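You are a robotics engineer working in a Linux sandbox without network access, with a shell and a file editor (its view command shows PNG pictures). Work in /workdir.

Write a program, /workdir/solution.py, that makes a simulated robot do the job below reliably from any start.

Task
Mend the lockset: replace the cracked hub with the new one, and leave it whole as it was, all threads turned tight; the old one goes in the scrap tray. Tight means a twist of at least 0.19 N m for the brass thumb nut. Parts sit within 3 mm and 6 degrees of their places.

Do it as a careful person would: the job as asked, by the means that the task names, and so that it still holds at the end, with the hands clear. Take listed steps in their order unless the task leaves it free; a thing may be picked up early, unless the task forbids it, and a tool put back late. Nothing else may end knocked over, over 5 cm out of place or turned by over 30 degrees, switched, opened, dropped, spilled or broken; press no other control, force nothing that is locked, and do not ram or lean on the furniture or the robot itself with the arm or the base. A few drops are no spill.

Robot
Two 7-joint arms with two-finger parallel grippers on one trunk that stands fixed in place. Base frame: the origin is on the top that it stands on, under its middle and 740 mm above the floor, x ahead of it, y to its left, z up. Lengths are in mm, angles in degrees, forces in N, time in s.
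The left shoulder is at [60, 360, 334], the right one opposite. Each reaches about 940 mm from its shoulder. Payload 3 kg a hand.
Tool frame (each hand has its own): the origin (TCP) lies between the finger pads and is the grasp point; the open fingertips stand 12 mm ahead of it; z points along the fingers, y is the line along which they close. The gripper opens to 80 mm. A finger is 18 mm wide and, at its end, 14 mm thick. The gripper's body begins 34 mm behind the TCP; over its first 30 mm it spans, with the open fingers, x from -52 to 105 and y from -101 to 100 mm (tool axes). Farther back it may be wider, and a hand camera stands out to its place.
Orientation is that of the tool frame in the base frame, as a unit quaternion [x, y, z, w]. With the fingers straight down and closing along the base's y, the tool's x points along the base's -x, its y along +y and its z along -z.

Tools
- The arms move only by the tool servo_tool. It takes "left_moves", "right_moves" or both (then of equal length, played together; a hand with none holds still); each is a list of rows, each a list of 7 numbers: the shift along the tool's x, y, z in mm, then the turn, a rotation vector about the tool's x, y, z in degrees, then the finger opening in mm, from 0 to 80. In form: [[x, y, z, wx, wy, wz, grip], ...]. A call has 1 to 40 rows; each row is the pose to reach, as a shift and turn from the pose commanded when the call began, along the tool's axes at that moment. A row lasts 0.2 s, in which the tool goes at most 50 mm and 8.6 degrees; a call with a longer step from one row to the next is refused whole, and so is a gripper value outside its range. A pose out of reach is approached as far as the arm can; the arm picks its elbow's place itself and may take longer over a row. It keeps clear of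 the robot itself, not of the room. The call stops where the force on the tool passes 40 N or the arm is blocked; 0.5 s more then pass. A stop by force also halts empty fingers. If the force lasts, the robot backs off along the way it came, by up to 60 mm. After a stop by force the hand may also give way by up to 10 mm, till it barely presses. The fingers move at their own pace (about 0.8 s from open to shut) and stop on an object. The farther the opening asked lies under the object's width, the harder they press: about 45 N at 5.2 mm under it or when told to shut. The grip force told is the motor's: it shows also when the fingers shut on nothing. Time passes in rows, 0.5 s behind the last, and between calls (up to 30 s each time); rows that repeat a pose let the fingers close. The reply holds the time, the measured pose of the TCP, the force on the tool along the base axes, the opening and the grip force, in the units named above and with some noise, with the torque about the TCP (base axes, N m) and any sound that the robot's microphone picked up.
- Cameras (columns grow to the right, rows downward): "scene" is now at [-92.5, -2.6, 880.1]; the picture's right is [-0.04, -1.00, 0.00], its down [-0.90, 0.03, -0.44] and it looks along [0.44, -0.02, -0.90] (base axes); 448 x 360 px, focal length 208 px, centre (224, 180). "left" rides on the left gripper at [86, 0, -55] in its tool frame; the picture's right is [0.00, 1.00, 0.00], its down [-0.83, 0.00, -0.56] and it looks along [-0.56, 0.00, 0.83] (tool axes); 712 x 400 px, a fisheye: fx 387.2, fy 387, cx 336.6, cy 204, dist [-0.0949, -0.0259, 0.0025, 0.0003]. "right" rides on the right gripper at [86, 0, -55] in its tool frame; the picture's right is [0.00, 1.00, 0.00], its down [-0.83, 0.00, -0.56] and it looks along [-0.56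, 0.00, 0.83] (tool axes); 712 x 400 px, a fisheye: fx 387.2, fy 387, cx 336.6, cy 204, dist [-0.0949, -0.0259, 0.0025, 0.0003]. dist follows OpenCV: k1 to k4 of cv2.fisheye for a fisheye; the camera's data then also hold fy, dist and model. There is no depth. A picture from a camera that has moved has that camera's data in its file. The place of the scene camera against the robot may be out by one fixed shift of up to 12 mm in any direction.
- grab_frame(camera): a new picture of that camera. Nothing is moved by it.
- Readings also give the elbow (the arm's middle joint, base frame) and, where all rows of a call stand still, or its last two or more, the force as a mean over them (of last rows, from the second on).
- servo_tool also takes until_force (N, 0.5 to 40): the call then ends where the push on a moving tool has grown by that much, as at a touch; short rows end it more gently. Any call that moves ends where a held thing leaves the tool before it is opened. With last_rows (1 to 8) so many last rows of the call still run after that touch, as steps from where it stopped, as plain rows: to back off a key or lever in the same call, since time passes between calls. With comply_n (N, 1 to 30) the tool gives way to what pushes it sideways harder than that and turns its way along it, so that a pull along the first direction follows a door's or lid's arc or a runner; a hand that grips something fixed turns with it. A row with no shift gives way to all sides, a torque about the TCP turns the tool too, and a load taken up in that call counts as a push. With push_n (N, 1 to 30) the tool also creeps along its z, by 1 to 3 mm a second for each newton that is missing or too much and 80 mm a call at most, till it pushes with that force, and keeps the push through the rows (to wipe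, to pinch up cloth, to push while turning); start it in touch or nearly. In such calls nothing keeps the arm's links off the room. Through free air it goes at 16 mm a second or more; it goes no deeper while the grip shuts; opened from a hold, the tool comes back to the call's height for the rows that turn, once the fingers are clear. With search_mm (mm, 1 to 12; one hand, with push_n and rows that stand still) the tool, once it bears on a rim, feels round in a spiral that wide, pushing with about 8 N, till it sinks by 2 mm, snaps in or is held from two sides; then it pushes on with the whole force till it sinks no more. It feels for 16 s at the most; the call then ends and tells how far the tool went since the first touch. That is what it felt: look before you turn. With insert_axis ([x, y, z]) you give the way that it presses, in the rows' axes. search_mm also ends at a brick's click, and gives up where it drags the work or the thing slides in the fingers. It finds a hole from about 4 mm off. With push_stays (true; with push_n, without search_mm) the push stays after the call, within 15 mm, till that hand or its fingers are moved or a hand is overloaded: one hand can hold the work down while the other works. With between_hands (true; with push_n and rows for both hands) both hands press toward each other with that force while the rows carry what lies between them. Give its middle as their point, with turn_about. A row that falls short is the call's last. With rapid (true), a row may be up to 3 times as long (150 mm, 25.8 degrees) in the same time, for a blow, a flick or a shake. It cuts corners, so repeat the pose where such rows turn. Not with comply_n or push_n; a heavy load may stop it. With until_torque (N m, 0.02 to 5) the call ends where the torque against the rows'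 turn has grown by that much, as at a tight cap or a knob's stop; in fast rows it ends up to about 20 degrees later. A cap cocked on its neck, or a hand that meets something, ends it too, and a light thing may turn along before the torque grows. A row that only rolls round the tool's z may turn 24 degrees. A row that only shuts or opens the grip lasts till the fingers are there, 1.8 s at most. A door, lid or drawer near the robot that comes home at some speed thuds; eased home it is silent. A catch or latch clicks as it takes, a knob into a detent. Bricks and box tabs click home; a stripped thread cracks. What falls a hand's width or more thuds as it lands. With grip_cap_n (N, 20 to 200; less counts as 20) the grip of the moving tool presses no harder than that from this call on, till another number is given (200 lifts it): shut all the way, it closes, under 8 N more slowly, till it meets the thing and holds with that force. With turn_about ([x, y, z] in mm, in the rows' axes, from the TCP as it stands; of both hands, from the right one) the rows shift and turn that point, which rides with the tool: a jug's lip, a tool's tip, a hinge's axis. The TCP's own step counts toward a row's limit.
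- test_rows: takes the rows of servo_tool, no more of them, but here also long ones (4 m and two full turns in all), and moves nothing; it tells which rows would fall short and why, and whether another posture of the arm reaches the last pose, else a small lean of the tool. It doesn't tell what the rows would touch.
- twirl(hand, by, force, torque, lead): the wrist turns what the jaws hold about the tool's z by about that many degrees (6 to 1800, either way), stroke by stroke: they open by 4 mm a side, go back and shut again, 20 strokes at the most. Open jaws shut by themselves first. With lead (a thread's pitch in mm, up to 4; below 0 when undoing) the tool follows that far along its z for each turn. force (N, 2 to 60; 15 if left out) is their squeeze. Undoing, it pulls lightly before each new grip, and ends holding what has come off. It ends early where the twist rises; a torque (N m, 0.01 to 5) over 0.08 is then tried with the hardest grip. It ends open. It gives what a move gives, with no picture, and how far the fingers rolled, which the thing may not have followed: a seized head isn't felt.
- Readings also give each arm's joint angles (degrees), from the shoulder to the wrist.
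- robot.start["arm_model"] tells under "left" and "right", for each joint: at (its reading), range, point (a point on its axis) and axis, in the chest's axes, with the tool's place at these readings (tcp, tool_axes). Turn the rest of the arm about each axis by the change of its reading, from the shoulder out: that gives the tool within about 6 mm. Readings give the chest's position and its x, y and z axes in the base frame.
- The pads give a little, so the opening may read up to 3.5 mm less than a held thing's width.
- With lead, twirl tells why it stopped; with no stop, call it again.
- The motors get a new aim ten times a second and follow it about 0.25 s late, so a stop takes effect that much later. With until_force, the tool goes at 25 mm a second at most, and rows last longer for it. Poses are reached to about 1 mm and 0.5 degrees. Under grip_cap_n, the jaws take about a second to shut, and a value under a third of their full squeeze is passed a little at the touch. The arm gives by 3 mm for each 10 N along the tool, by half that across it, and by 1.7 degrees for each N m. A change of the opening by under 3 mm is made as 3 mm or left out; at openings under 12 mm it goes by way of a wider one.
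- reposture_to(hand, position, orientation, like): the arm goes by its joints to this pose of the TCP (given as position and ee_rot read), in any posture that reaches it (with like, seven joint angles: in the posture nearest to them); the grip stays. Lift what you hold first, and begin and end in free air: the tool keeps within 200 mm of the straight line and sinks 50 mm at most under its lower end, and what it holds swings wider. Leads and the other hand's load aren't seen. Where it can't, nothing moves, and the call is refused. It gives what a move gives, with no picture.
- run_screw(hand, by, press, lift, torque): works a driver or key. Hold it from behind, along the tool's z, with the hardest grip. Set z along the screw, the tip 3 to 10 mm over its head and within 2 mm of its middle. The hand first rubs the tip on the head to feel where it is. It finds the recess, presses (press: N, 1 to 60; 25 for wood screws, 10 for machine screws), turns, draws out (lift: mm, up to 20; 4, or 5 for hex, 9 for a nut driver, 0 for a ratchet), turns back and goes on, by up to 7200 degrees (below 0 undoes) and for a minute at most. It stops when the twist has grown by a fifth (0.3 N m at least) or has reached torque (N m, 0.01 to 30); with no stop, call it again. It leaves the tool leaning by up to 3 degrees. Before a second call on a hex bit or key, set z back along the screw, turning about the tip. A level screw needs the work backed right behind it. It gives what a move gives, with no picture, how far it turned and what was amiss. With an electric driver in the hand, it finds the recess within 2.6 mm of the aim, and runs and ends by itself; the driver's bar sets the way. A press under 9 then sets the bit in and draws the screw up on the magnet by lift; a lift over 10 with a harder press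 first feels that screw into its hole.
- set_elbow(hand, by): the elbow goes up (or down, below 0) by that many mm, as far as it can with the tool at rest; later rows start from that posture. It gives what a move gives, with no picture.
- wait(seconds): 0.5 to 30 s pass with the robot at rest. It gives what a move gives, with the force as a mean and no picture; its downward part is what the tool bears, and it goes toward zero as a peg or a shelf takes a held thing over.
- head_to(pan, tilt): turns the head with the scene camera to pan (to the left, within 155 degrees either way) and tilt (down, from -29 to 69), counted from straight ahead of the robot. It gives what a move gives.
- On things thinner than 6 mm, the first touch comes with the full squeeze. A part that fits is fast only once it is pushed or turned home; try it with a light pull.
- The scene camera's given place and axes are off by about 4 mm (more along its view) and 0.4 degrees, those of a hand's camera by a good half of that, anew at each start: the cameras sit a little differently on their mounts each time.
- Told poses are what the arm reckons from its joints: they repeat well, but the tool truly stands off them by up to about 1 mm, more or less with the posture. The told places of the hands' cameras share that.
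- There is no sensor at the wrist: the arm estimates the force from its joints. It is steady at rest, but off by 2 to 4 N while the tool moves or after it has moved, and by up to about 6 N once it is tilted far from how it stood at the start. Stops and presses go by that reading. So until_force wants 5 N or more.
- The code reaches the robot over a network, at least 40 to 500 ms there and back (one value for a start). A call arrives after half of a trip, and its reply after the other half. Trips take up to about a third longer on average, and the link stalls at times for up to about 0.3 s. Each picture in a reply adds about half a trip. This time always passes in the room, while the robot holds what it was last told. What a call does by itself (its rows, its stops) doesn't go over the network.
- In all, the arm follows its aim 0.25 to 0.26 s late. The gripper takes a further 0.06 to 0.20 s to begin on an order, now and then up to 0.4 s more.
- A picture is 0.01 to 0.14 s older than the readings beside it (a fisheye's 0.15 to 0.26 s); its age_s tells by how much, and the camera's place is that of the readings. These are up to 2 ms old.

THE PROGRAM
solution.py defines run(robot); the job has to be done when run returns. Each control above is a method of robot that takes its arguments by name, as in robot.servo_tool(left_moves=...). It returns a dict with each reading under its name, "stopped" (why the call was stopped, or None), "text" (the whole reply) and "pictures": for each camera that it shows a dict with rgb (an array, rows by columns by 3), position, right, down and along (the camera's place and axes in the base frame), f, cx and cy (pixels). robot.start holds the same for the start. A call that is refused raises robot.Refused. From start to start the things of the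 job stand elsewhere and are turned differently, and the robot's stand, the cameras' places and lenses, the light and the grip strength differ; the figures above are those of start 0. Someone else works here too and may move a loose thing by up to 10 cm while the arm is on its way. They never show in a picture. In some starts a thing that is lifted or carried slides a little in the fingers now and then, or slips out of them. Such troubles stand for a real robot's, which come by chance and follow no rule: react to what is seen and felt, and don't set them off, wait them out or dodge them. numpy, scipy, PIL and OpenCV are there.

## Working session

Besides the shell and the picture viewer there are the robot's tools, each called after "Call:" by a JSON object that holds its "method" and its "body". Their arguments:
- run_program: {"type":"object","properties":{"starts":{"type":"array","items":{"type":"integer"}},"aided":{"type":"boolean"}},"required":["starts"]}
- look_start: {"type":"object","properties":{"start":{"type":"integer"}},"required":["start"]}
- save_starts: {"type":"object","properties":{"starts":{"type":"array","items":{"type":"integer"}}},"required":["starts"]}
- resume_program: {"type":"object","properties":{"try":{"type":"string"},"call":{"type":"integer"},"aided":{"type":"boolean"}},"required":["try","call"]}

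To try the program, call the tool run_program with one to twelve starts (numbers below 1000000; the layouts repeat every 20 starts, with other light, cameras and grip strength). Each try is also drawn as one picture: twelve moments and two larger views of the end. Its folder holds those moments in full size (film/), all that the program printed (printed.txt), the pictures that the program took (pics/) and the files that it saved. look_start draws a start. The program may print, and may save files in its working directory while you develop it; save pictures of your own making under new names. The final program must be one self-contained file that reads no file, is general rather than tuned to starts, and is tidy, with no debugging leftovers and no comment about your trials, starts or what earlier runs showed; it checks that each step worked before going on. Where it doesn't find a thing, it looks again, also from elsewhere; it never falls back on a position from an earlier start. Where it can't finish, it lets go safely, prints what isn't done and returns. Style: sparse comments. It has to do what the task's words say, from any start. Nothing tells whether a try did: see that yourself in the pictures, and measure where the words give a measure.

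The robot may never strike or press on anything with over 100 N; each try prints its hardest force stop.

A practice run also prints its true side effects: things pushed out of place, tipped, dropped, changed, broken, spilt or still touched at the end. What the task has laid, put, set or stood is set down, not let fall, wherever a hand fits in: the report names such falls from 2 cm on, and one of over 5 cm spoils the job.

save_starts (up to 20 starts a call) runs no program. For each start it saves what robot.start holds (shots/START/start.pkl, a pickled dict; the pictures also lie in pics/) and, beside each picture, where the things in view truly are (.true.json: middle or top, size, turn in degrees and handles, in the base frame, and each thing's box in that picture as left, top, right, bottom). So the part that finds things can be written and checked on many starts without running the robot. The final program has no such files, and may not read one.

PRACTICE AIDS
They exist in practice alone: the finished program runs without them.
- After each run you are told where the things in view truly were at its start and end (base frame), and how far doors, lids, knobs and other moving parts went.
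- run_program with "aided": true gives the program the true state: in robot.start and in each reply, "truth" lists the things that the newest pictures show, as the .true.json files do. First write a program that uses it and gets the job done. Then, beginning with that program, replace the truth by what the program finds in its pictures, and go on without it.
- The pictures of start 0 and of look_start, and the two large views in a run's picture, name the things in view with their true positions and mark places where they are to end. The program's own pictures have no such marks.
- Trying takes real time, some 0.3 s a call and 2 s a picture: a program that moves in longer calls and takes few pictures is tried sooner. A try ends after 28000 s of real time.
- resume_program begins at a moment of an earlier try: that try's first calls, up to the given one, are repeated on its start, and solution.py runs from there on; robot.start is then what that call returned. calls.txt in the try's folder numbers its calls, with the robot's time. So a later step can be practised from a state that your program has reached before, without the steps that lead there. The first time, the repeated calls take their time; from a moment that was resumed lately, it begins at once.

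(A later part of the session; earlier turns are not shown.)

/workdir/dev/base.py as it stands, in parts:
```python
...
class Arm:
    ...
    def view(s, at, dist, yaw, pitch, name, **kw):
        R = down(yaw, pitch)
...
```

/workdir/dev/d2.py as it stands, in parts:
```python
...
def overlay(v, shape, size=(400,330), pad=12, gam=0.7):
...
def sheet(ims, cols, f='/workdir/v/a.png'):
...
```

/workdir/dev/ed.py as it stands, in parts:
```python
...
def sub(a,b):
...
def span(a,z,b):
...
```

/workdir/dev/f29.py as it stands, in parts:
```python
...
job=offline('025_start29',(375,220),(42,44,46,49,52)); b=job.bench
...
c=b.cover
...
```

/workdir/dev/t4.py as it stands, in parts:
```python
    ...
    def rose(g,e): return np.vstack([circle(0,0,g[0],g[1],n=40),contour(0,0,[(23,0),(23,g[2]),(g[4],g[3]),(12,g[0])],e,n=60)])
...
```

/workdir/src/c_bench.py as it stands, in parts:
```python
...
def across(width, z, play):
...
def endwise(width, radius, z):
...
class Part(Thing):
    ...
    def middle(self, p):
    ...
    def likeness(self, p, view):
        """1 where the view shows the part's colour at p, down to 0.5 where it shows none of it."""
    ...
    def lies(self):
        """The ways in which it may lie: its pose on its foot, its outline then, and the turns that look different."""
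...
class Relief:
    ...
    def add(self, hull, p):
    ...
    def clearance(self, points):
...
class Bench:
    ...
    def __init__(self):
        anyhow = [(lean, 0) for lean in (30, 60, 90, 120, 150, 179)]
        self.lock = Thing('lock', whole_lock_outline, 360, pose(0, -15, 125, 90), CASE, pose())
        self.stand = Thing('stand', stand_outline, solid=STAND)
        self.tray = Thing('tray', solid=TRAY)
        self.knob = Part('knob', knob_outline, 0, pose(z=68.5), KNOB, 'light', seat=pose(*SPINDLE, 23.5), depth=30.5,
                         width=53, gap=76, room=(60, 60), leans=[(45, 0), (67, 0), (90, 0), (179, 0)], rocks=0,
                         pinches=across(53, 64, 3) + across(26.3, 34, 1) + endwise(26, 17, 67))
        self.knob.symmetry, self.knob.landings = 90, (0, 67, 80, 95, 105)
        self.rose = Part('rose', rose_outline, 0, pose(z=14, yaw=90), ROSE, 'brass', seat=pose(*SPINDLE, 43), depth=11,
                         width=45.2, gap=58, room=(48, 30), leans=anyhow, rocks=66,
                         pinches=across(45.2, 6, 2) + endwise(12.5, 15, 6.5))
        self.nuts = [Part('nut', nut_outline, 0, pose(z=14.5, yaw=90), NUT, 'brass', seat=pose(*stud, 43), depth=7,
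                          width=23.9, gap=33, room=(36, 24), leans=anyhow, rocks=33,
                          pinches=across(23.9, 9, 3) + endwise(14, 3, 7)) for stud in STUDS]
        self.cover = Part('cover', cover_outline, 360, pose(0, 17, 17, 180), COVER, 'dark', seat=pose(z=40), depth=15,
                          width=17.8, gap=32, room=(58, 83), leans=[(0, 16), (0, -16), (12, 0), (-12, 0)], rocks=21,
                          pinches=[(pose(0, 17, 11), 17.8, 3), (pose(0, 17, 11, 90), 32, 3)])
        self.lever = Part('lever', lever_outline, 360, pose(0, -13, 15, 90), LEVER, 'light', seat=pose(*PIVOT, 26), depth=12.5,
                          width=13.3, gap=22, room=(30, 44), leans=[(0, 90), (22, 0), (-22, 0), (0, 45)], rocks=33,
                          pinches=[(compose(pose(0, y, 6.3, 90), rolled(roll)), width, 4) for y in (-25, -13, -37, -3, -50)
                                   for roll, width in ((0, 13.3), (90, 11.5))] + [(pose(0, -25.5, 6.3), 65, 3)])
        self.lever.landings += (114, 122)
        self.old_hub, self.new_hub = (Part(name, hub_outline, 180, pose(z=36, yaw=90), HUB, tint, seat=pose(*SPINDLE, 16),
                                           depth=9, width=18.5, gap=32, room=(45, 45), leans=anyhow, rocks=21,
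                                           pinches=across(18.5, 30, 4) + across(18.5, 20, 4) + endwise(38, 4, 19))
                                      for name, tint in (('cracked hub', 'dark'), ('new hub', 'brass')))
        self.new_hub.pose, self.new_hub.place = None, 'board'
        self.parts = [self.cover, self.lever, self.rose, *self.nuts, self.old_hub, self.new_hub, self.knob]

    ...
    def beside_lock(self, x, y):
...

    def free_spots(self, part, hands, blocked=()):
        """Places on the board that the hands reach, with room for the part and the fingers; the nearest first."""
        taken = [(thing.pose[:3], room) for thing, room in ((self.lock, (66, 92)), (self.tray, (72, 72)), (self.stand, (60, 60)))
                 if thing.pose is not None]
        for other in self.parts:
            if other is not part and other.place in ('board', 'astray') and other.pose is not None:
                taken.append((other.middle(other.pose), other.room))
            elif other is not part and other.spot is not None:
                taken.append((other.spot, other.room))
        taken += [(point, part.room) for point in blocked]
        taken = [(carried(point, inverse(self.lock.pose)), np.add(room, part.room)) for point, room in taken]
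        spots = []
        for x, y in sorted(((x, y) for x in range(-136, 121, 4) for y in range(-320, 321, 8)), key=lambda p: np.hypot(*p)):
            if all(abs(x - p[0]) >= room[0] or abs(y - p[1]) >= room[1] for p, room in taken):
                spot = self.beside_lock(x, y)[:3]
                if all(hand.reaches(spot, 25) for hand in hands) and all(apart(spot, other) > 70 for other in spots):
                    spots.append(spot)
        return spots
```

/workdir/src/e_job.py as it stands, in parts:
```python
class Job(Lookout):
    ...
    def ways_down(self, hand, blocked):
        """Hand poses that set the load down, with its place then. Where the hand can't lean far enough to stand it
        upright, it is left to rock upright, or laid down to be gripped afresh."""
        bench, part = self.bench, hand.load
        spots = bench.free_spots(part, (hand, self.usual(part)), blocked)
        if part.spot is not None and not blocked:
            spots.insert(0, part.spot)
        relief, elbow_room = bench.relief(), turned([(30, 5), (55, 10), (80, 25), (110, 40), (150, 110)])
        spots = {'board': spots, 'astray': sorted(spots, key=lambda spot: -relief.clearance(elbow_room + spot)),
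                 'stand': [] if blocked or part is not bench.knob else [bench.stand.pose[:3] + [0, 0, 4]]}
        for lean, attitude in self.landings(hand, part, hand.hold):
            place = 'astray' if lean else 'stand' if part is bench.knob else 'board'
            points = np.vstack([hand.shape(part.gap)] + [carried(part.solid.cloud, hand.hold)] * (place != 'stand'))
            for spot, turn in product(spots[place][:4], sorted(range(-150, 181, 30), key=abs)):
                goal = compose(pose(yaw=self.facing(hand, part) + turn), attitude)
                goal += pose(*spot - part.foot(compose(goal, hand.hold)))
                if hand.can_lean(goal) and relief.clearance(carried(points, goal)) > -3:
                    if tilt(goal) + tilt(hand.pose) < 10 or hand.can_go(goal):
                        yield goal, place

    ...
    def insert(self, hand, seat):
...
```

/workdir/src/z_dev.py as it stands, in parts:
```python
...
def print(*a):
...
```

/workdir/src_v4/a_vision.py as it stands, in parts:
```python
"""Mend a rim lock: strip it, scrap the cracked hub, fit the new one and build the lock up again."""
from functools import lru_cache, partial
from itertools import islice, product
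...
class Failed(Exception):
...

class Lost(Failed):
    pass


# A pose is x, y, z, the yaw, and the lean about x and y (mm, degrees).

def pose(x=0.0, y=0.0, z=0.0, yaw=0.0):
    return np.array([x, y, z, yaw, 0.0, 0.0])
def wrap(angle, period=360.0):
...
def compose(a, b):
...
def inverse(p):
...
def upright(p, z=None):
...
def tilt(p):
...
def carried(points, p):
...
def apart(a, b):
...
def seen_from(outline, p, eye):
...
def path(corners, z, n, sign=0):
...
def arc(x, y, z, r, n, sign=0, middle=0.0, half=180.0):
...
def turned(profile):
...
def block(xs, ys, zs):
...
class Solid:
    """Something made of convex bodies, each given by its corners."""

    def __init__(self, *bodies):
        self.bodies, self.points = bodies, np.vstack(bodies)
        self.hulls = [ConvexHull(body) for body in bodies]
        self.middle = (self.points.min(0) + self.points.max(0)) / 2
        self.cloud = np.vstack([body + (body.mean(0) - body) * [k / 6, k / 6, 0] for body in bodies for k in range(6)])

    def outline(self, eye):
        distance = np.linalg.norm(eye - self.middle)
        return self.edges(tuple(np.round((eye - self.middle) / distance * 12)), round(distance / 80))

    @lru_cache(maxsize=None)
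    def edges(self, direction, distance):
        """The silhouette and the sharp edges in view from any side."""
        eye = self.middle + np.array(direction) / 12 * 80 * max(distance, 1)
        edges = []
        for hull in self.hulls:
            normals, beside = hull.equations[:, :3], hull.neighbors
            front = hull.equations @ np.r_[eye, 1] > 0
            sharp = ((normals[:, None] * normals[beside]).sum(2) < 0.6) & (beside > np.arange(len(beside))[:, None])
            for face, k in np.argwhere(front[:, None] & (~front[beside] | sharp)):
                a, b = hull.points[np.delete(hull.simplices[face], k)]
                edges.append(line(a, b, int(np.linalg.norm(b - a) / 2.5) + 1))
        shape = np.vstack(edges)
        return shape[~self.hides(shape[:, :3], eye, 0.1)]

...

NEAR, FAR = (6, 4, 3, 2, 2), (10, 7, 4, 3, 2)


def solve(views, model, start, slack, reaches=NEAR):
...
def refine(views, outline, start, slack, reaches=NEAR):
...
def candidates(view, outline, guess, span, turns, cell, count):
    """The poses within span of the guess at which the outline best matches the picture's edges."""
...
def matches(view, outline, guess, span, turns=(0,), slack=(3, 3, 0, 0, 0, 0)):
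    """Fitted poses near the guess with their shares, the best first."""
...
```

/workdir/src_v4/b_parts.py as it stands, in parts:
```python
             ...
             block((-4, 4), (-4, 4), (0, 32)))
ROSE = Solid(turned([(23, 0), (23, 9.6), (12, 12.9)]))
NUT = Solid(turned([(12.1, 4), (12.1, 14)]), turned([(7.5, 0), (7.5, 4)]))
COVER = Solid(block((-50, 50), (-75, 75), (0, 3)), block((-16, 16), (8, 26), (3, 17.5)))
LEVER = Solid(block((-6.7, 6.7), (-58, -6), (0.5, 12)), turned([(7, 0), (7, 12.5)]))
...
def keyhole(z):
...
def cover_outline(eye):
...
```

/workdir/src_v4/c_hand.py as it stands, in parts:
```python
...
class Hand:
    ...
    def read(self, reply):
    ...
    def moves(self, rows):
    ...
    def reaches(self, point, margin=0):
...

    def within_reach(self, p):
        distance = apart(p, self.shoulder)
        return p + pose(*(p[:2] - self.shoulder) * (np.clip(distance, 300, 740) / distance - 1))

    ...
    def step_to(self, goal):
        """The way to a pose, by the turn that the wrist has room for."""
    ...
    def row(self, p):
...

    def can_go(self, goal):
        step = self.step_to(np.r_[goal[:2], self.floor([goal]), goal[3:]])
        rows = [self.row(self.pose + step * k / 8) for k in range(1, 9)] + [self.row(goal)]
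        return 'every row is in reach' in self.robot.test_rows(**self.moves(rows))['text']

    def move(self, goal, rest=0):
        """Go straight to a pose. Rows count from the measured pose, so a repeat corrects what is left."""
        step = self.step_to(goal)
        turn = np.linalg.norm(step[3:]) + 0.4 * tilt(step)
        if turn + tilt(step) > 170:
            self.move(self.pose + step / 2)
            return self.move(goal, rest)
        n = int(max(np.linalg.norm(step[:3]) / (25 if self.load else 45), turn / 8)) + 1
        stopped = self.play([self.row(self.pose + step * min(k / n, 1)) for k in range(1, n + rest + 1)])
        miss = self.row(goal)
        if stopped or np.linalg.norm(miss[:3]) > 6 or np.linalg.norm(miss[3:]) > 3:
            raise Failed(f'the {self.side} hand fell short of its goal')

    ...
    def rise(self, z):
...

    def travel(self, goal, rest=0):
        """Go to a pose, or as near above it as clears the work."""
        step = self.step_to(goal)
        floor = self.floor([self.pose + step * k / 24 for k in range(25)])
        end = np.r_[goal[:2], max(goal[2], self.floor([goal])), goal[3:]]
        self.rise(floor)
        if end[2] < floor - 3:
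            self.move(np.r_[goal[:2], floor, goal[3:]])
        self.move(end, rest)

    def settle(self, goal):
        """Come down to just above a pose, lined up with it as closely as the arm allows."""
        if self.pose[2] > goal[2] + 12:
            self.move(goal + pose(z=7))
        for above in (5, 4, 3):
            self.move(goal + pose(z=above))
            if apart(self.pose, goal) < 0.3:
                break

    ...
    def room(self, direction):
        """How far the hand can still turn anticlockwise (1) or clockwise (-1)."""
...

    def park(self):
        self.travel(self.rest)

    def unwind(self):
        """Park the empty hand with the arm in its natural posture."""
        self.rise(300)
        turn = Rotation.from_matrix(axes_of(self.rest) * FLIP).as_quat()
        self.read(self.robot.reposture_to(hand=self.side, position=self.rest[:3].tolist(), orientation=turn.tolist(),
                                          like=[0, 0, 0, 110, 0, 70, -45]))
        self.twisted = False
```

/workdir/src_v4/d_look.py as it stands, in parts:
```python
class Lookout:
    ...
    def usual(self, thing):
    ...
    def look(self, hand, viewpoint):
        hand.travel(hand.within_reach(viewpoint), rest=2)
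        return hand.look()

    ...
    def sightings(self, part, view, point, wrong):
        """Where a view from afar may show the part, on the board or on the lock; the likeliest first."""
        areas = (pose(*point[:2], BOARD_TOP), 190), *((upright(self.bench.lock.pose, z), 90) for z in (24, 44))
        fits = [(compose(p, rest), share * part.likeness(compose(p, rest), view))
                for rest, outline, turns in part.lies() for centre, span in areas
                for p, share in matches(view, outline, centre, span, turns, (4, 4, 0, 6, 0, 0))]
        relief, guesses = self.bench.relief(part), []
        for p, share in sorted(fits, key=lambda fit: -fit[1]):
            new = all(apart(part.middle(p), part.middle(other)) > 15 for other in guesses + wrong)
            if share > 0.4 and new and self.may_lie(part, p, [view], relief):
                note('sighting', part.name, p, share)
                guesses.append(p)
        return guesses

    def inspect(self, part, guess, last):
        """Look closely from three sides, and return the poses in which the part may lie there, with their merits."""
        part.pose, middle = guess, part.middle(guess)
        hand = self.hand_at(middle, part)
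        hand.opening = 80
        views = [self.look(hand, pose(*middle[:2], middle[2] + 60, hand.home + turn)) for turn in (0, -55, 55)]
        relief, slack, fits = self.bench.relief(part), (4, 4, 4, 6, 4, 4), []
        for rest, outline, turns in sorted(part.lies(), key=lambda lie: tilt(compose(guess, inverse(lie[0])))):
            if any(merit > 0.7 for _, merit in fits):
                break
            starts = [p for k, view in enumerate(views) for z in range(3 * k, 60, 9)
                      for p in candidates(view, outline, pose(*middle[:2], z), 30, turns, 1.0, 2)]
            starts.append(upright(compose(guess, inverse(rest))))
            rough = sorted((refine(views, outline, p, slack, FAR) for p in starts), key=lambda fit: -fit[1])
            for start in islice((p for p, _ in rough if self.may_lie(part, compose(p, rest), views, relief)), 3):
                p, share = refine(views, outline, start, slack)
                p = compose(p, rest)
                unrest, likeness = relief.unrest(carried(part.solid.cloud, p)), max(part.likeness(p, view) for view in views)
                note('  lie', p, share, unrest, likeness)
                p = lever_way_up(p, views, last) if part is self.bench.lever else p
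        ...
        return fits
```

View /workdir/v/a.png

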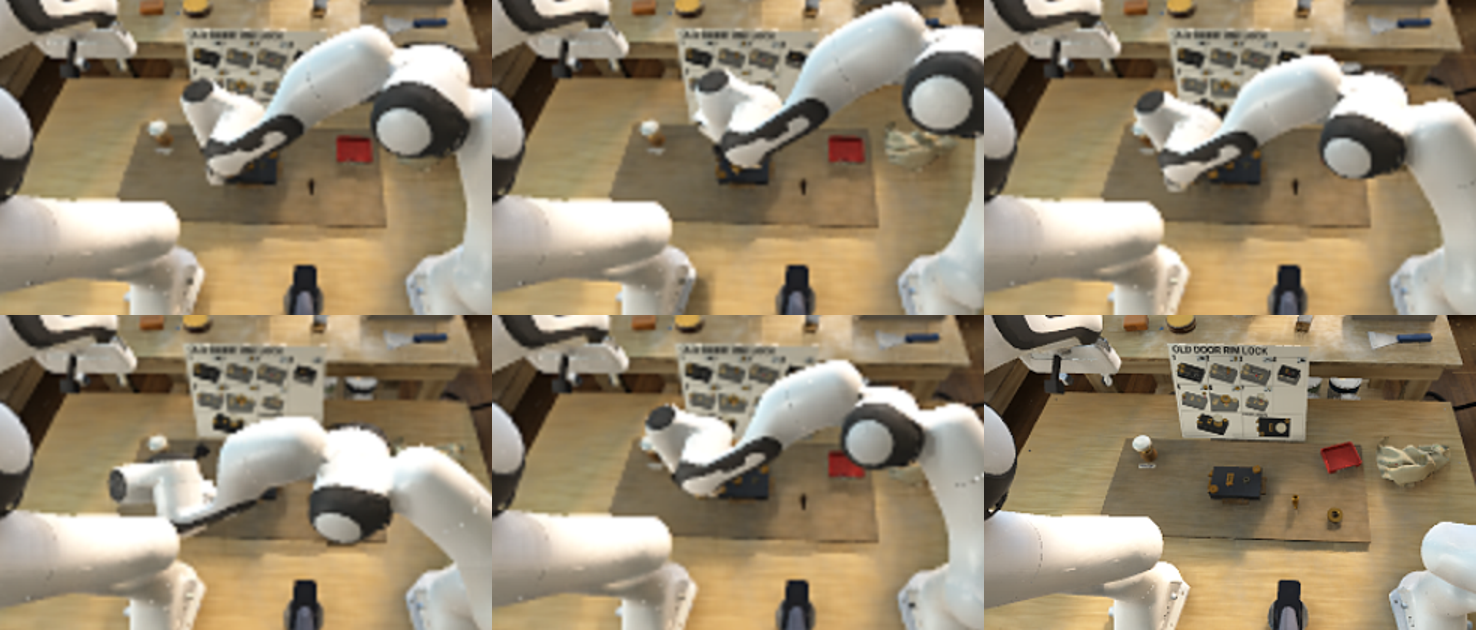

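```bash
cd /workdir; python - <<'P'
exec(open('/workdir/dev/ed.py').read())
sub('''from functools import lru_cache, partial''','''from contextlib import suppress
from functools import lru_cache, partial''')
sub('''class Lost(Failed):
    pass
''','''class Lost(Failed):
    pass


class Short(Failed):
    pass
''')
sub('''    """Something made of convex bodies, each given by its corners."""

    def __init__(self, *bodies):
        self.bodies, self.points = bodies, np.vstack(bodies)
''','''    """Something made of convex bodies, each given by its corners; bore is the radius of a hole along z."""

    def __init__(self, *bodies, bore=0):
        self.points, self.bore = np.vstack(bodies), bore
''')
sub('''        edges = []
        for hull in self.hulls:
''','''        edges = [arc(0, 0, z, self.bore, int(2.5 * self.bore)) for z in (0, 2 * self.middle[2])]
        for hull in self.hulls:
''')
sub("(12, 12.9)]))\nNUT = Solid(turned([(12.1, 4), (12.1, 14)]), turned([(7.5, 0), (7.5, 4)]))\nCOVER = Solid(block((-50, 50), (-75, 75), (0, 3)), ",
    "(12, 12.9)]), bore=10.5)\nNUT = Solid(turned([(12.1, 4), (12.1, 14)]), turned([(7.5, 0), (7.5, 4)]), bore=2.7)\nCOVER = Solid(block(range(-50, 51, 10), range(-75, 76, 10), (0, 3)), ")
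sub("""                         pinches=across(45.2, 6, 2) + endwise(12.5, 15, 6.5))
""","""                         pinches=across(45.2, 6, 2) + endwise(12.5, 15, 6.5))
        self.rose.landings = (0, 22, 44, 66, 90, 93, 96)
""")
# spots
span('''    def free_spots(self, part, hands, blocked=()):''','''

FLIP =''','''    def free_spots(self, part, hands, blocked=()):
        """Places on the board that the hands reach, with room for the part and the fingers: its own, then the nearest."""
        taken = [(thing.pose[:3], room) for thing, room in ((self.lock, (66, 92)), (self.tray, (72, 72)), (self.stand, (60, 60)))
                 if thing.pose is not None]
        for other in self.parts:
            if other is not part and other.place in ('board', 'astray') and other.pose is not None:
                taken.append((other.middle(other.pose), other.room))
            elif other is not part and other.spot is not None:
                taken.append((self.beside_lock(*other.spot)[:3], other.room))
        taken += [(point, part.room) for point in blocked]
        taken = [(carried(point, inverse(self.lock.pose)), np.add(room, part.room)) for point, room in taken]
        grid, spots = sorted(product(range(-136, 121, 4), range(-320, 321, 8)), key=lambda p: np.hypot(*p)), []
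        for spot in grid if part.spot is None else [part.spot] + grid:
            give = 12 * (spot is part.spot)
            if all(abs(spot[0] - p[0]) + give >= room[0] or abs(spot[1] - p[1]) + give >= room[1] for p, room in taken):
                if all(hand.reaches(self.beside_lock(*spot), 25) for hand in hands) and all(apart(spot, p) > 70 for p in spots):
                    spots.append(spot)
        return spots
''')
sub('''        spots = bench.free_spots(part, (hand, self.usual(part)), blocked)
        if part.spot is not None and not blocked:
            spots.insert(0, part.spot)
        relief, elbow_room = bench.relief(), turned([(30, 5), (55, 10), (80, 25), (110, 40), (150, 110)])
        spots = {'board': spots, 'astray': sorted(spots, key=lambda spot: -relief.clearance(elbow_room + spot)),
''','''        spots = [bench.beside_lock(*spot)[:3] for spot in bench.free_spots(part, (hand, self.usual(part)), blocked)]
        relief, elbow_room = bench.relief(), turned([(30, 5), (55, 10), (80, 25), (110, 40), (150, 110)])
        roomy = sorted(spots, key=lambda spot: abs(apart(spot, hand.shoulder) - 520) / 15 - relief.clearance(elbow_room + spot))
        spots = {'board': spots, 'astray': roomy,
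''')
# hand
sub('''    def within_reach(self, p):
        distance = apart(p, self.shoulder)
        return p + pose(*(p[:2] - self.shoulder) * (np.clip(distance, 300, 740) / distance - 1))''',
'''    def within_reach(self, p, margin=0):
        distance = apart(p, self.shoulder)
        return p + pose(*(p[:2] - self.shoulder) * (np.clip(distance, 300 + margin, 740 - margin) / distance - 1))''')
span('''    def can_go(self, goal):''','''    def move(self''','''    def straightened(self, poses):
        """The way through these poses as the hand goes it, which is upright over any distance."""
        if max(map(tilt, poses)) < 10 or apart(poses[0], poses[-1]) < 40:
            return poses[1:]
        return [self.within_reach(upright(p)) for p in poses] + poses[-1:]

    def can_go(self, goal):
        step = self.step_to(np.r_[goal[:2], self.floor([goal]), goal[3:]])
        rows = [self.row(p) for p in self.straightened([self.pose + step * k / 8 for k in range(9)]) + [goal]]
        return 'every row is in reach' in self.robot.test_rows(**self.moves(rows))['text']

''')
sub("raise Failed(f'the {self.side} hand fell short of its goal')","raise Short(f'the {self.side} hand fell short of its goal')")
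span('''    def travel(self, goal, rest=0):''','''    def settle(self''','''    def cross(self, goal, rest):
        step = self.step_to(goal)
        floor = self.floor([self.pose + step * k / 24 for k in range(25)])
        end = np.r_[goal[:2], max(goal[2], self.floor([goal])), goal[3:]]
        self.rise(floor)
        if end[2] < floor - 3:
            self.move(np.r_[goal[:2], floor, goal[3:]])
        self.move(end, rest)

    def travel(self, goal, rest=0):
        """Go to a pose, or as near above it as clears the work."""
        for p in self.straightened([self.pose, goal]):
            self.cross(p, rest)

    def approach(self, goal, rest=0):
        """Take the empty hand as near to a pose as it gets, if need be by way of the arm's natural posture."""
        try:
            self.travel(goal, rest)
        except Short:
            self.unwind()
            with suppress(Short):
                self.travel(goal, rest)

''')
sub('''    def park(self):
        self.travel(self.rest)
''','''    def park(self):
        self.approach(self.rest)
''')
sub('''        self.rise(300)
        turn =''','''        for margin in (130, 220):
            with suppress(Short):
                if self.pose[2] < 280:
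                    self.cross(self.within_reach(upright(self.pose, 300), margin), 0)
        turn =''')
sub("        hand.travel(hand.within_reach(viewpoint), rest=2)","        hand.approach(hand.within_reach(viewpoint), rest=2)")
# search
sub('''        fits = [(compose(p, rest), share * part.likeness(compose(p, rest), view))
                for rest, outline, turns in part.lies() for centre, span in areas
                for p, share in matches(view, outline, centre, span, turns, (4, 4, 0, 6, 0, 0))]''',
'''        slack = LOOSE if part is self.bench.cover else (4, 4, 0, 6, 0, 0)
        fits = [(compose(p, rest), share * part.likeness(compose(p, rest), view))
                for rest, outline, turns in part.lies() for centre, span in areas
                for p, share in matches(view, outline, centre, span, turns, slack)]''')
sub("NEAR, FAR = (6, 4, 3, 2, 2), (10, 7, 4, 3, 2)\n","NEAR, FAR = (6, 4, 3, 2, 2), (10, 7, 4, 3, 2)\nLOOSE = 4, 4, 4, 6, 4, 4\n")
sub('''        relief, slack, fits = self.bench.relief(part), (4, 4, 4, 6, 4, 4), []
        for rest, outline, turns in sorted(part.lies(), key=lambda lie: tilt(compose(guess, inverse(lie[0])))):
            if any(merit > 0.7 for _, merit in fits):
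                break
''','''        relief, fits = self.bench.relief(part), []
        standing, *lying = part.lies()
        for rest, outline, turns in [standing] + sorted(lying, key=lambda lie: tilt(compose(guess, inverse(lie[0])))):
            if any(merit > (0.7 if tilt(compose(guess, inverse(p))) < 30 else 0.85) for p, merit in fits):
                break
''')
sub("refine(views, outline, p, slack, FAR) for p in starts","refine(views, outline, p, LOOSE, FAR) for p in starts")
sub("p, share = refine(views, outline, start, slack)","p, share = refine(views, outline, start, LOOSE)")
P
grep -n "\.bodies\|\.spot" src/*.py; python dev/f29.py | tail -6;  python dev/f28.py 82 106 131 161 | tail -n +8 | cut -c1-200
```

```text
src/c_bench.py:33:        self.place, self.spot, self.regripped = 'lock', None, False
src/c_bench.py:172:            elif other is not part and other.spot is not None:
src/c_bench.py:173:                taken.append((other.spot, other.room))
src/e_job.py:152:        if part.spot is not None and not blocked:
src/e_job.py:153:            spots.insert(0, part.spot)
src/e_job.py:217:            part.spot = next(iter(bench.free_spots(part, (self.right,))), None)
[ 372.97  215.3    27.59 -179.97   12.      0.01] 0.4040695027187876 1 0.7962962962962963 -38.84176240810267
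[ 384.48  215.51   27.59 -176.61   11.98    0.71] 0.4037345033072071 1 0.8310185185185185 -40.401100078029465
  * sighting cover [385.47 227.08  24.    -0.08  -0.     0.  ] 0.58
  * sighting cover [ 368.02  212.04   44.   -179.95   -0.      0.  ] 0.49
  * sighting cover [352.6  226.66  24.     0.74  -0.     0.  ] 0.43
[array([385.47, 227.08,  24.  ,  -0.08,  -0.  ,   0.  ]), array([ 368.02,  212.04,   44.  , -179.95,   -0.  ,    0.  ]), array([352.6 , 226.66,  24.  ,   0.74,  -0.  ,   0.  ])]
==== 82
  * sighting rose [368.35 186.57  63.75 -10.47  59.   -10.9 ] 0.56
  * sighting rose [360.1  208.35  68.55 -12.24 117.27 -25.44] 0.49
  *   lie [363.63 210.73  28.31 -16.82  51.71 -18.21] 0.23 32.36 1
  *   lie [368.87 189.82  52.61  -6.8   46.71  -8.05] 0.26 5.68 1
  *   lie [370.54 185.79  59.86 -50.48  35.55 -44.36] 0.26 0.83 1
  *   lie [367.97 183.68  57.25  87.63   1.34   0.05] 0.76 0 1
  *   lie [367.96 183.67  57.27  22.86   1.36   0.07] 0.76 0 1
  *   lie [368.   183.66  57.25  78.35   1.33   0.11] 0.76 0 1
  * inspect rose [367.97 183.68  57.25  87.63   1.34   0.05] 0.76
   way [367.98 183.54  68.25  87.63   0.     0.  ] hold [  0.14  -0.   -11.     0.    -0.    -1.34] 45.2 61.2 [(0, np.float64(1.336450289045725)), (22, np.float64(-20.663549710954275)), (np.float64(1.
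   way [367.98 183.54  68.25  97.63   0.     0.  ] hold [  0.14  -0.   -11.   -10.    -0.    -1.33] 45.2 61.2 [(0, np.float64(1.3348659202154811)), (22, np.float64(-20.66513407978452)), (np.float64(1.
==== 106
  * sighting rose [346.57 297.01  25.11  -0.38 179.    -1.19] 0.86
  * sighting rose [377.34 190.6   66.8    2.83  89.89   4.44] 0.43
  *   lie [ 346.5   298.75   21.96   55.34 -160.72  -78.74] 0.73 2.73 1
  *   lie [ 346.5   298.75   21.96   50.36 -164.04  -71.62] 0.73 2.73 1
  *   lie [ 346.51  298.73   21.98   57.27 -158.9   -82.43] 0.73 2.71 1
  *   lie [ 346.5   298.75   21.95 -138.67 -151.08  -96.03] 0.72 2.74 1
  *   lie [ 346.49  298.72   21.98 -138.1  -153.39  -92.1 ] 0.72 2.69 1
  *   lie [ 346.5   298.7    22.    -81.97 -171.53  -51.27] 0.68 2.69 1
  *   lie [ 346.59  293.63   20.83  178.79 -121.76   -1.05] 0.27 14.06 1
  *   lie [336.6  292.03  26.71 125.33 -72.24 109.39] 0.18 7.39 1
  *   lie [ 346.63  296.01   25.71  171.02 -122.62    6.25] 0.17 10.04 1
  *   lie [346.52 301.66  18.06   0.96  82.53  -0.38] 0.24 14.82 1
  *   lie [342.28 289.97  32.43   9.57  85.87  16.18] 0.19 0.53 1
  *   lie [350.33 290.63  30.75 -12.08  82.87 -22.15] 0.18 2.15 1
  *   lie [346.39 301.83  15.8    4.12  58.98   0.54] 0.28 13.9 1
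  *   lie [346.77 305.17  16.4   -2.53  68.54  -3.  ] 0.3 15.39 1
  *   lie [341.1  294.96  21.56 -58.56  25.76 -48.66] 0.15 7.38 1
  *   lie [346.43 298.86  12.33  25.15   0.76   0.58] 0.83 0 1
  *   lie [346.4  298.89  12.34  25.34   0.97   0.69] 0.8 0 1
  *   lie [344.57 299.14  13.    77.65   3.47  22.32] 0.36 5.96 1
  * inspect rose [346.43 298.86  12.33  25.15   0.76   0.58] 0.83
   way [346.49 298.78  25.    95.15   0.     0.  ] hold [  0.09  -0.   -12.67 -70.    -0.    -0.81] 45.2 61.2 [(0, np.float64(0.8123849674004717)), (22, np.float64(-21.187615032599528)), (np.float64(0
   way [346.49 298.78  25.    85.15   0.     0.  ] hold [  0.07  -0.   -12.67 -60.    -0.    -0.71] 45.2 61.2 [(0, np.float64(0.7120380244857537)), (22, np.float64(-21.287961975514246)), (np.float64(0
==== 131
  * sighting rose [345.43 298.59  25.11   0.95 178.98   2.96] 0.83
  *   lie [ 345.25  300.15   21.45   29.71 -171.7   -49.49] 0.7 3.17 1
  *   lie [ 345.26  300.14   21.45   33.78 -169.55  -56.32] 0.69 3.17 1
  *   lie [ 345.26  300.14   21.45   30.39 -171.06  -51.45] 0.69 3.16 1
  *   lie [ 345.23  300.16   21.41 -165.03 -169.45  -56.18] 0.69 3.17 1
  *   lie [ 345.24  300.13   21.44 -176.48 -169.21  -56.77] 0.68 3.14 1
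  *   lie [ 345.27  300.14   21.45 -122.75 -171.68  -49.1 ] 0.69 3.14 1
  *   lie [ 344.95  294.64   20.61  179.98 -121.5     3.62] 0.27 14.3 1
  *   lie [337.5  294.75  25.14 114.75 -48.8  109.1 ] 0.18 10.0 1
  *   lie [ 347.31  283.95   21.87  166.14 -119.21   30.52] 0.15 13.11 1
  *   lie [335.1  298.63  32.47 -44.44  61.89 -60.45] 0.18 0.72 1
  *   lie [342.35 297.93  26.87 121.32 -49.49  78.82] 0.18 6.47 1
  *   lie [340.7  290.38  33.12  10.09  87.39  14.83] 0.18 0 1
  *   lie [345.14 301.8   17.53   1.74  61.15  -1.8 ] 0.27 12.6 1
  *   lie [339.52 296.47  22.27 -56.44  28.61 -51.96] 0.18 8.56 1
  *   lie [350.76 296.3   23.2   49.5   38.22  51.75] 0.16 8.47 1
  *   lie [345.17 300.34  11.82  22.92   1.19   0.43] 0.8 0 1
  *   lie [344.2  302.28  12.41  21.45  22.4   11.32] 0.39 7.36 1
  *   lie [345.17 300.39  11.81  23.12   1.39   0.6 ] 0.75 0 1
  * inspect rose [345.17 300.34  11.82  22.92   1.19   0.43] 0.8
   way [345.21 300.22  25.    92.92   0.     0.  ] hold [  0.13  -0.   -13.18 -70.    -0.    -1.21] 45.2 61.2 [(0, np.float64(1.2127866965231746)), (22, np.float64(-20.787213303476825)), (np.float64(1
   way [345.21 300.22  25.   102.92   0.     0.  ] hold [  0.13  -0.   -13.18 -80.    -0.    -1.26] 45.2 61.2 [(0, np.float64(1.2577077155743348)), (22, np.float64(-20.742292284425666)), (np.float64(1
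==== 161
  * sighting rose [ 280.84 -125.34   25.11   -1.28  178.96   -4.  ] 0.91
  * sighting rose [ 414.39 -159.9    31.75  106.    -16.54   57.68] 0.66
  * sighting rose [ 368.11  175.05   55.4  -172.1   -29.72   -4.12] 0.6
  * sighting rose [375.09 201.92  43.75 179.15 -59.99   0.89] 0.47
  * sighting rose [ 368.49  161.42   55.4  -110.16  -10.34  -28.16] 0.41
  * sighting rose [ 364.96   72.05   23.4  -177.45  -29.97   -1.33] 0.41
  *   lie [ 280.66 -125.36   24.73  -70.19 -146.07  103.64] 0.78 0 1
  *   lie [ 280.66 -125.37   24.74  -75.46 -141.18  110.21] 0.77 0 1
  *   lie [ 280.65 -125.37   24.74  -72.66 -143.89  106.69] 0.78 0 1
  * inspect rose [ 280.66 -125.36   24.73  -70.19 -146.07  103.64] 0.78
   way [ 280.75 -121.75   27.85   89.47  -45.      0.41] hold [ -0.35  -0.    -4.76 -90.     0.   134.27] 45.2 61.2 [(96, np.float64(-38.26646152325205)), (np.float64(134.26646152325205), np.float64(0
   way [ 281.36 -121.81   27.85   79.47  -44.24    8.22] hold [  -0.36   -0.     -4.76 -100.      0.    134.19] 45.2 61.2 [(96, np.float64(-38.188981806411164)), (np.float64(134.18898180641116), np.flTraceback (most recent call last):
  File "<stdin>", line 34, in <module>
  File "<string>", line 10, in span
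ValueError: substring not found
```

```bash
cd /workdir; python - <<'P'
exec(open('/workdir/dev/ed.py').read())
span('''    def free_spots(self, part, hands, blocked=()):''','''        return spots''','''    def free_spots(self, part, hands, blocked=()):
        """Places beside the lock that the hands reach, with room for the part and the fingers: its own, then the nearest."""
        taken = [(thing.pose[:3], room) for thing, room in ((self.lock, (66, 92)), (self.tray, (72, 72)), (self.stand, (60, 60)))
                 if thing.pose is not None]
        for other in self.parts:
            if other is not part and other.place in ('board', 'astray') and other.pose is not None:
                taken.append((other.middle(other.pose), other.room))
            elif other is not part and other.spot is not None:
                taken.append((self.beside_lock(*other.spot)[:3], other.room))
        taken += [(point, part.room) for point in blocked]
        taken = [(carried(point, inverse(self.lock.pose)), np.add(room, part.room)) for point, room in taken]
        grid, spots = sorted(product(range(-136, 121, 4), range(-320, 321, 8)), key=lambda p: np.hypot(*p)), []
        for spot in grid if part.spot is None else [part.spot] + grid:
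            give = 5 * (spot is part.spot)
            if all(abs(spot[0] - p[0]) + give >= room[0] or abs(spot[1] - p[1]) + give >= room[1] for p, room in taken):
                if all(apart(spot, p) > 70 for p in spots) and all(hand.reaches(self.beside_lock(*spot), 25 - give) for hand in hands):
                    spots.append(spot)
''')
sub('''        spots = bench.free_spots(part, (hand, self.usual(part)), blocked)
        if part.spot is not None and not blocked:
            spots.insert(0, part.spot)
        relief, elbow_room = bench.relief(), turned([(30, 5), (55, 10), (80, 25), (110, 40), (150, 110)])
        spots = {'board': spots, 'astray': sorted(spots, key=lambda spot: -relief.clearance(elbow_room + spot)),
''','''        spots = [bench.beside_lock(*spot)[:3] for spot in bench.free_spots(part, (hand, self.usual(part)), blocked)]
        relief, elbow_room = bench.relief(), turned([(30, 5), (55, 10), (80, 25), (110, 40), (150, 110)])
        roomy = sorted(spots, key=lambda spot: abs(apart(spot, hand.shoulder) - 520) / 15 - relief.clearance(elbow_room + spot))
        spots = {'board': spots, 'astray': roomy,
''')
# hand
sub('''    def within_reach(self, p):
        distance = apart(p, self.shoulder)
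        return p + pose(*(p[:2] - self.shoulder) * (np.clip(distance, 300, 740) / distance - 1))''',
'''    def within_reach(self, p, margin=0):
        distance = apart(p, self.shoulder)
        return p + pose(*(p[:2] - self.shoulder) * (np.clip(distance, 300 + margin, 740 - margin) / distance - 1))''')
span('''    def can_go(self, goal):''','''    def move(self''','''    def straightened(self, poses):
        """The way through these poses as the hand goes it, which is upright over any distance."""
        if max(map(tilt, poses)) < 10 or apart(poses[0], poses[-1]) < 40:
            return poses[1:]
        return [self.within_reach(upright(p)) for p in poses] + poses[-1:]

    def can_go(self, goal):
        step = self.step_to(np.r_[goal[:2], self.floor([goal]), goal[3:]])
        rows = [self.row(p) for p in self.straightened([self.pose + step * k / 8 for k in range(9)]) + [goal]]
        return 'every row is in reach' in self.robot.test_rows(**self.moves(rows))['text']

''')
sub("raise Failed(f'the {self.side} hand fell short of its goal')","raise Short(f'the {self.side} hand fell short of its goal')")
span('''    def travel(self, goal, rest=0):''','''    def settle(self''','''    def cross(self, goal, rest):
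        step = self.step_to(goal)
        floor = self.floor([self.pose + step * k / 24 for k in range(25)])
        end = np.r_[goal[:2], max(goal[2], self.floor([goal])), goal[3:]]
        self.rise(floor)
        if end[2] < floor - 3:
            self.move(np.r_[goal[:2], floor, goal[3:]])
        self.move(end, rest)

    def travel(self, goal, rest=0):
        """Go to a pose, or as near above it as clears the work."""
        for p in self.straightened([self.pose, goal]):
            self.cross(p, rest)

    def approach(self, goal, rest=0):
        """Take the empty hand as near to a pose as it gets, if need be by way of the arm's natural posture."""
        try:
            self.travel(goal, rest)
        except Short:
            self.unwind()
            with suppress(Short):
                self.travel(goal, rest)

''')
sub('''    def park(self):
        self.travel(self.rest)
''','''    def park(self):
        self.approach(self.rest)
''')
sub('''        self.rise(300)
        turn =''','''        for margin in (130, 220):
            with suppress(Short):
                if self.pose[2] < 280:
                    self.cross(self.within_reach(upright(self.pose, 300), margin), 0)
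        turn =''')
sub("        hand.travel(hand.within_reach(viewpoint), rest=2)","        hand.approach(hand.within_reach(viewpoint), rest=2)")
# search
sub('''        fits = [(compose(p, rest), share * part.likeness(compose(p, rest), view))
                for rest, outline, turns in part.lies() for centre, span in areas
                for p, share in matches(view, outline, centre, span, turns, (4, 4, 0, 6, 0, 0))]''',
'''        slack = LOOSE if part is self.bench.cover else (4, 4, 0, 6, 0, 0)
        fits = [(compose(p, rest), share * part.likeness(compose(p, rest), view))
                for rest, outline, turns in part.lies() for centre, span in areas
                for p, share in matches(view, outline, centre, span, turns, slack)]''')
sub("NEAR, FAR = (6, 4, 3, 2, 2), (10, 7, 4, 3, 2)\n","NEAR, FAR = (6, 4, 3, 2, 2), (10, 7, 4, 3, 2)\nLOOSE = 4, 4, 4, 6, 4, 4\n")
sub('''        relief, slack, fits = self.bench.relief(part), (4, 4, 4, 6, 4, 4), []
        for rest, outline, turns in sorted(part.lies(), key=lambda lie: tilt(compose(guess, inverse(lie[0])))):
            if any(merit > 0.7 for _, merit in fits):
                break
''','''        relief, fits = self.bench.relief(part), []
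        standing, *lying = part.lies()
        for rest, outline, turns in [standing] + sorted(lying, key=lambda lie: tilt(compose(guess, inverse(lie[0])))):
            if any(merit > (0.7 if tilt(compose(guess, inverse(p))) < 30 else 0.85) for p, merit in fits):
                break
''')
sub("refine(views, outline, p, slack, FAR) for p in starts","refine(views, outline, p, LOOSE, FAR) for p in starts")
sub("p, share = refine(views, outline, start, slack)","p, share = refine(views, outline, start, LOOSE)")
P
grep -n "\.bodies\|\.spot\|bore\|rose.landings\|class Short" src/*.py | cut -c1-150; time python dev/f29.py | tail -6
```

```text
src/a_vision.py:21:class Short(Failed):
src/a_vision.py:161:    """Something made of convex bodies, each given by its corners; bore is the radius of a hole along z."""
src/a_vision.py:163:    def __init__(self, *bodies, bore=0):
src/a_vision.py:164:        self.points, self.bore = np.vstack(bodies), bore
src/a_vision.py:177:        edges = [arc(0, 0, z, self.bore, int(2.5 * self.bore)) for z in (0, 2 * self.middle[2])]
src/b_parts.py:12:ROSE = Solid(turned([(23, 0), (23, 9.6), (12, 12.9)]), bore=10.5)
src/b_parts.py:13:NUT = Solid(turned([(12.1, 4), (12.1, 14)]), turned([(7.5, 0), (7.5, 4)]), bore=2.7)
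src/c_bench.py:33:        self.place, self.spot, self.regripped = 'lock', None, False
src/c_bench.py:115:        self.rose.landings = (0, 22, 44, 66, 90, 93, 96)
src/c_bench.py:172:            elif other is not part and other.spot is not None:
src/c_bench.py:173:                taken.append((self.beside_lock(*other.spot)[:3], other.room))
src/c_bench.py:177:        for spot in grid if part.spot is None else [part.spot] + grid:
src/c_bench.py:178:            give = 5 * (spot is part.spot)
src/e_job.py:216:            part.spot = next(iter(bench.free_spots(part, (self.right,))), None)
  * sighting cover [ 368.83  212.42   43.14 -179.79    0.68    0.76] 0.55
  * sighting cover [352.84 226.78  23.37   0.36  -0.93  -0.  ] 0.49
  * sighting cover [374.84 196.23  25.96 178.94  -2.61 -11.56] 0.47
  * sighting cover [355.48 192.84  59.19 -85.08   4.15  19.18] 0.44
  * sighting cover [386.59 245.9   21.12 179.53  -0.52   0.23] 0.41
[array([386.74, 228.16,  20.74,  -0.15,   0.1 ,  -0.14]), array([ 368.83,  212.42,   43.14, -179.79,    0.68,    0.76]), array([352.84, 226.78,  23.37,   0.36,  -0.93,  -0.  ]), array([374.84, 196.23,  25.96, 178.94,  -2.61, -11.56]), array([355.48, 192.84,  59.19, -85.08,   4.15,  19.18]), array([386.59, 245.9 ,  21.12, 179.53,  -0.52,   0.23])]
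real	0m16.657s
user	0m17.530s
sys	0m0.546s
```

```bash
cd /workdir; cat > dev/f29b.py <<'P'
exec(open('/workdir/dev/f29.py').read().split('for n in (264')[0])
true=np.array([252.15,227.61,18.95,0,-5.57,0.1]); ims=[]
for n in (270,295,351,373):
    v=job.view(n)
    print(n, refine([v],c.outline,true,LOOSE), refine([v],c.outline,upright(true,12),LOOSE), refine([v],c.outline,upright(true,12),LOOSE,FAR))
    ims.append(overlay(v,seen_from(c.outline,true,v.eye),(380,330),30))
    for rest,outline,turns in list(c.lies())[::4]:
      for z in (12,24):
        cs=candidates(v,outline,pose(252,229,z),190,turns,2,40)
        print('   ',z,[(k,p[:4]) for k,p in enumerate(cs) if apart(p,true)<20 and abs(wrap(p[3]))<15][:2])
sheet(ims,4)
P
python dev/f29b.py | tail -n +7
```

```text
270 (array([252.61, 227.77,  19.21,  -0.02,  -5.54,   0.17]), np.float64(0.7258725491145864)) (array([252.5 , 228.46,  17.97,  -0.05,  -5.23,   0.22]), np.float64(0.7171392848979357)) (array([252.49, 228.49,  17.91,  -0.05,  -5.21,   0.23]), np.float64(0.7127407051960165))
    12 []
    24 [(28, array([244., 211.,  24.,   0.]))]
    12 []
    24 [(9, array([254., 215.,  24.,   0.]))]
295 (array([251.86, 228.5 ,  18.49,  -0.08,  -5.3 ,   0.17]), np.float64(0.6598978350515492)) (array([251.35, 229.1 ,  17.39,  -0.16,  -5.03,   0.26]), np.float64(0.6605183843197938)) (array([251.35, 229.1 ,  17.39,  -0.15,  -5.03,   0.27]), np.float64(0.6604843133102367))
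    12 []
    24 [(33, array([250., 209.,  24., 348.])), (39, array([242., 211.,  24., 354.]))]
    12 []
    24 [(7, array([262., 215.,  24.,   0.]))]
351 (array([251.92, 228.12,  18.34,  -0.2 ,  -5.23,   0.32]), np.float64(0.684996211176398)) (array([251.46, 228.59,  17.41,  -0.21,  -5.03,   0.46]), np.float64(0.6854220266120314)) (array([251.48, 228.55,  17.48,  -0.23,  -5.02,   0.45]), np.float64(0.6798076118201812))
    12 [(29, array([264., 221.,  12.,   6.]))]
    24 [(24, array([252., 211.,  24., 348.])), (30, array([256., 225.,  24.,   0.]))]
    12 []
    24 [(7, array([264., 219.,  24.,   6.])), (22, array([264., 229.,  24.,   6.]))]
373 (array([252.7 , 227.42,  18.79,   0.1 ,  -5.46,  -0.08]), np.float64(0.6410636164367411)) (array([252.67, 227.41,  18.45,   0.04,  -5.21,  -0.3 ]), np.float64(0.6509053445787973)) (array([252.66, 227.41,  18.47,   0.03,  -5.24,  -0.34]), np.float64(0.6509347014119915))
    12 []
    24 []
    12 [(34, array([256., 227.,  12.,   0.]))]
    24 [(16, array([252., 225.,  24.,   0.]))]
```

View /workdir/v/a.png

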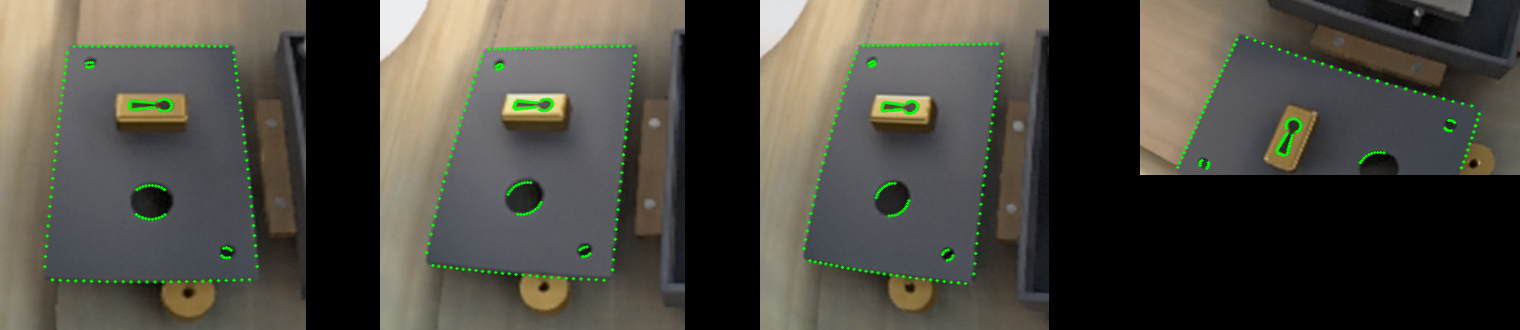

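```bash
cd /workdir; cat > dev/f29c.py <<'P'
exec(open('/workdir/dev/f29.py').read().split('for n in (264')[0])
true=np.array([252.15,227.61,18.95,0,-5.57,0.1]); ims=[]
for n in (270,295,351,373,389):
    v=job.view(n)
    for cell in (3,4,5,6):
      out=[]; t=time.time()
      for rest,outline,turns in list(c.lies()):
        cs=candidates(v,outline,pose(300,229,12),190,turns,cell,8)
        fs=[refine([v],outline,p,LOOSE,FAR) for p in cs]
        out+=[(k,round(float(s),2)) for k,(p,s) in enumerate(fs) if np.abs(wrap(compose(p,rest)-true)).max()<5]
      print(n,cell,out,round(time.time()-t,1))
P
python dev/f29c.py | tail -n +7
```

```text
270 3 [] 2.3
270 4 [] 1.9
270 5 [] 1.7
270 6 [] 1.6
295 3 [] 2.5
295 4 [] 1.9
295 5 [] 1.8
295 6 [] 1.6
351 3 [] 2.5
351 4 [] 2.1
351 5 [] 1.8
351 6 [] 1.7
373 3 [] 2.4
373 4 [] 1.9
373 5 [] 1.7
373 6 [] 1.5
389 3 [] 2.3
389 4 [] 1.9
389 5 [] 1.7
389 6 [] 1.6
```

```bash
cd /workdir; cat > dev/f29c.py <<'P'
exec(open('/workdir/dev/f29.py').read().split('for n in (264')[0])
true=np.array([252.15,227.61,18.95,0,-5.57,0.1]); ims=[]
def unsigned(eye):
    s=cover_outline(eye); s[:,6]=0; return s
def boss(eye):
    return np.vstack([keyhole(17.5), path([(-16,8),(16,8),(16,26),(-16,26),(-16,8)],17,12,1)])
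for n in (270,295,351,373,389):
    v=job.view(n)
    for name,ol in (('unsigned',unsigned),('solid',COVER.outline),('boss',boss)):
     for cell in ((2,4) if name!='boss' else (1.5,2)):
      out=[]; t=time.time()
      for rest,_,turns in list(c.lies()):
        outline=partial(seen_from,ol,rest)
        cs=candidates(v,outline,pose(300,229,12),190,turns,cell,8)
        fs=[refine([v],c.outline,compose(p,rest),LOOSE,FAR) for p in cs]
        out+=[(k,round(float(s),2)) for k,(p,s) in enumerate(fs) if np.abs(wrap(p-true)).max()<5]
      print(n,name,cell,out,round(time.time()-t,1))
P
python dev/f29c.py | tail -n +7
```

```text
270 unsigned 2 [(0, 0.7), (0, 0.72), (0, 0.72), (0, 0.69)] 4.1
270 unsigned 4 [(0, 0.7), (0, 0.72), (0, 0.73), (0, 0.71)] 1.8
270 solid 2 [(1, 0.71), (0, 0.72), (4, 0.73), (0, 0.69)] 6.1
270 solid 4 [(0, 0.7), (1, 0.72), (0, 0.71)] 2.1
270 boss 1.5 [(1, 0.7), (0, 0.71), (0, 0.7)] 2.7
270 boss 2 [(0, 0.7), (0, 0.71), (2, 0.72), (0, 0.69)] 1.9
295 unsigned 2 [(0, 0.67), (1, 0.67), (3, 0.69), (0, 0.67)] 3.7
295 unsigned 4 [(0, 0.67)] 1.8
295 solid 2 [(1, 0.67), (6, 0.68), (6, 0.7), (0, 0.68)] 5.5
295 solid 4 [(0, 0.67), (1, 0.51), (0, 0.67)] 2.4
295 boss 1.5 [(1, 0.67), (0, 0.68), (1, 0.71), (0, 0.67)] 2.9
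295 boss 2 [(0, 0.67), (1, 0.71), (0, 0.66)] 1.7
351 unsigned 2 [(0, 0.68), (1, 0.67), (2, 0.72), (0, 0.7)] 3.6
351 unsigned 4 [(0, 0.68), (0, 0.66), (1, 0.71), (0, 0.7)] 1.8
351 solid 2 [(0, 0.69), (2, 0.67), (7, 0.71), (1, 0.72), (0, 0.7)] 5.2
351 solid 4 [(0, 0.68), (1, 0.66), (0, 0.7)] 2.2
351 boss 1.5 [(0, 0.68), (0, 0.68), (1, 0.75), (1, 0.54), (0, 0.69)] 3.0
351 boss 2 [(0, 0.69), (0, 0.67), (1, 0.75), (1, 0.72), (0, 0.7)] 1.8
373 unsigned 2 [(0, 0.65), (3, 0.67), (3, 0.6), (4, 0.61)] 3.8
373 unsigned 4 [(1, 0.65)] 1.9
373 solid 2 [(6, 0.65), (7, 0.59)] 5.0
373 solid 4 [(4, 0.65), (3, 0.67), (2, 0.6), (5, 0.61)] 2.2
373 boss 1.5 [(0, 0.65), (0, 0.66)] 2.9
373 boss 2 [(1, 0.65), (1, 0.66)] 1.9
389 unsigned 2 [(0, 0.65), (2, 0.67), (4, 0.69), (0, 0.68)] 3.9
389 unsigned 4 [(0, 0.65), (1, 0.67), (0, 0.67)] 1.9
389 solid 2 [(1, 0.66), (4, 0.67), (0, 0.67)] 6.2
389 solid 4 [(0, 0.65), (1, 0.67), (0, 0.67)] 2.5
389 boss 1.5 [(0, 0.65), (1, 0.71), (0, 0.68)] 2.6
389 boss 2 [(0, 0.66), (1, 0.7), (0, 0.68)] 1.9
```

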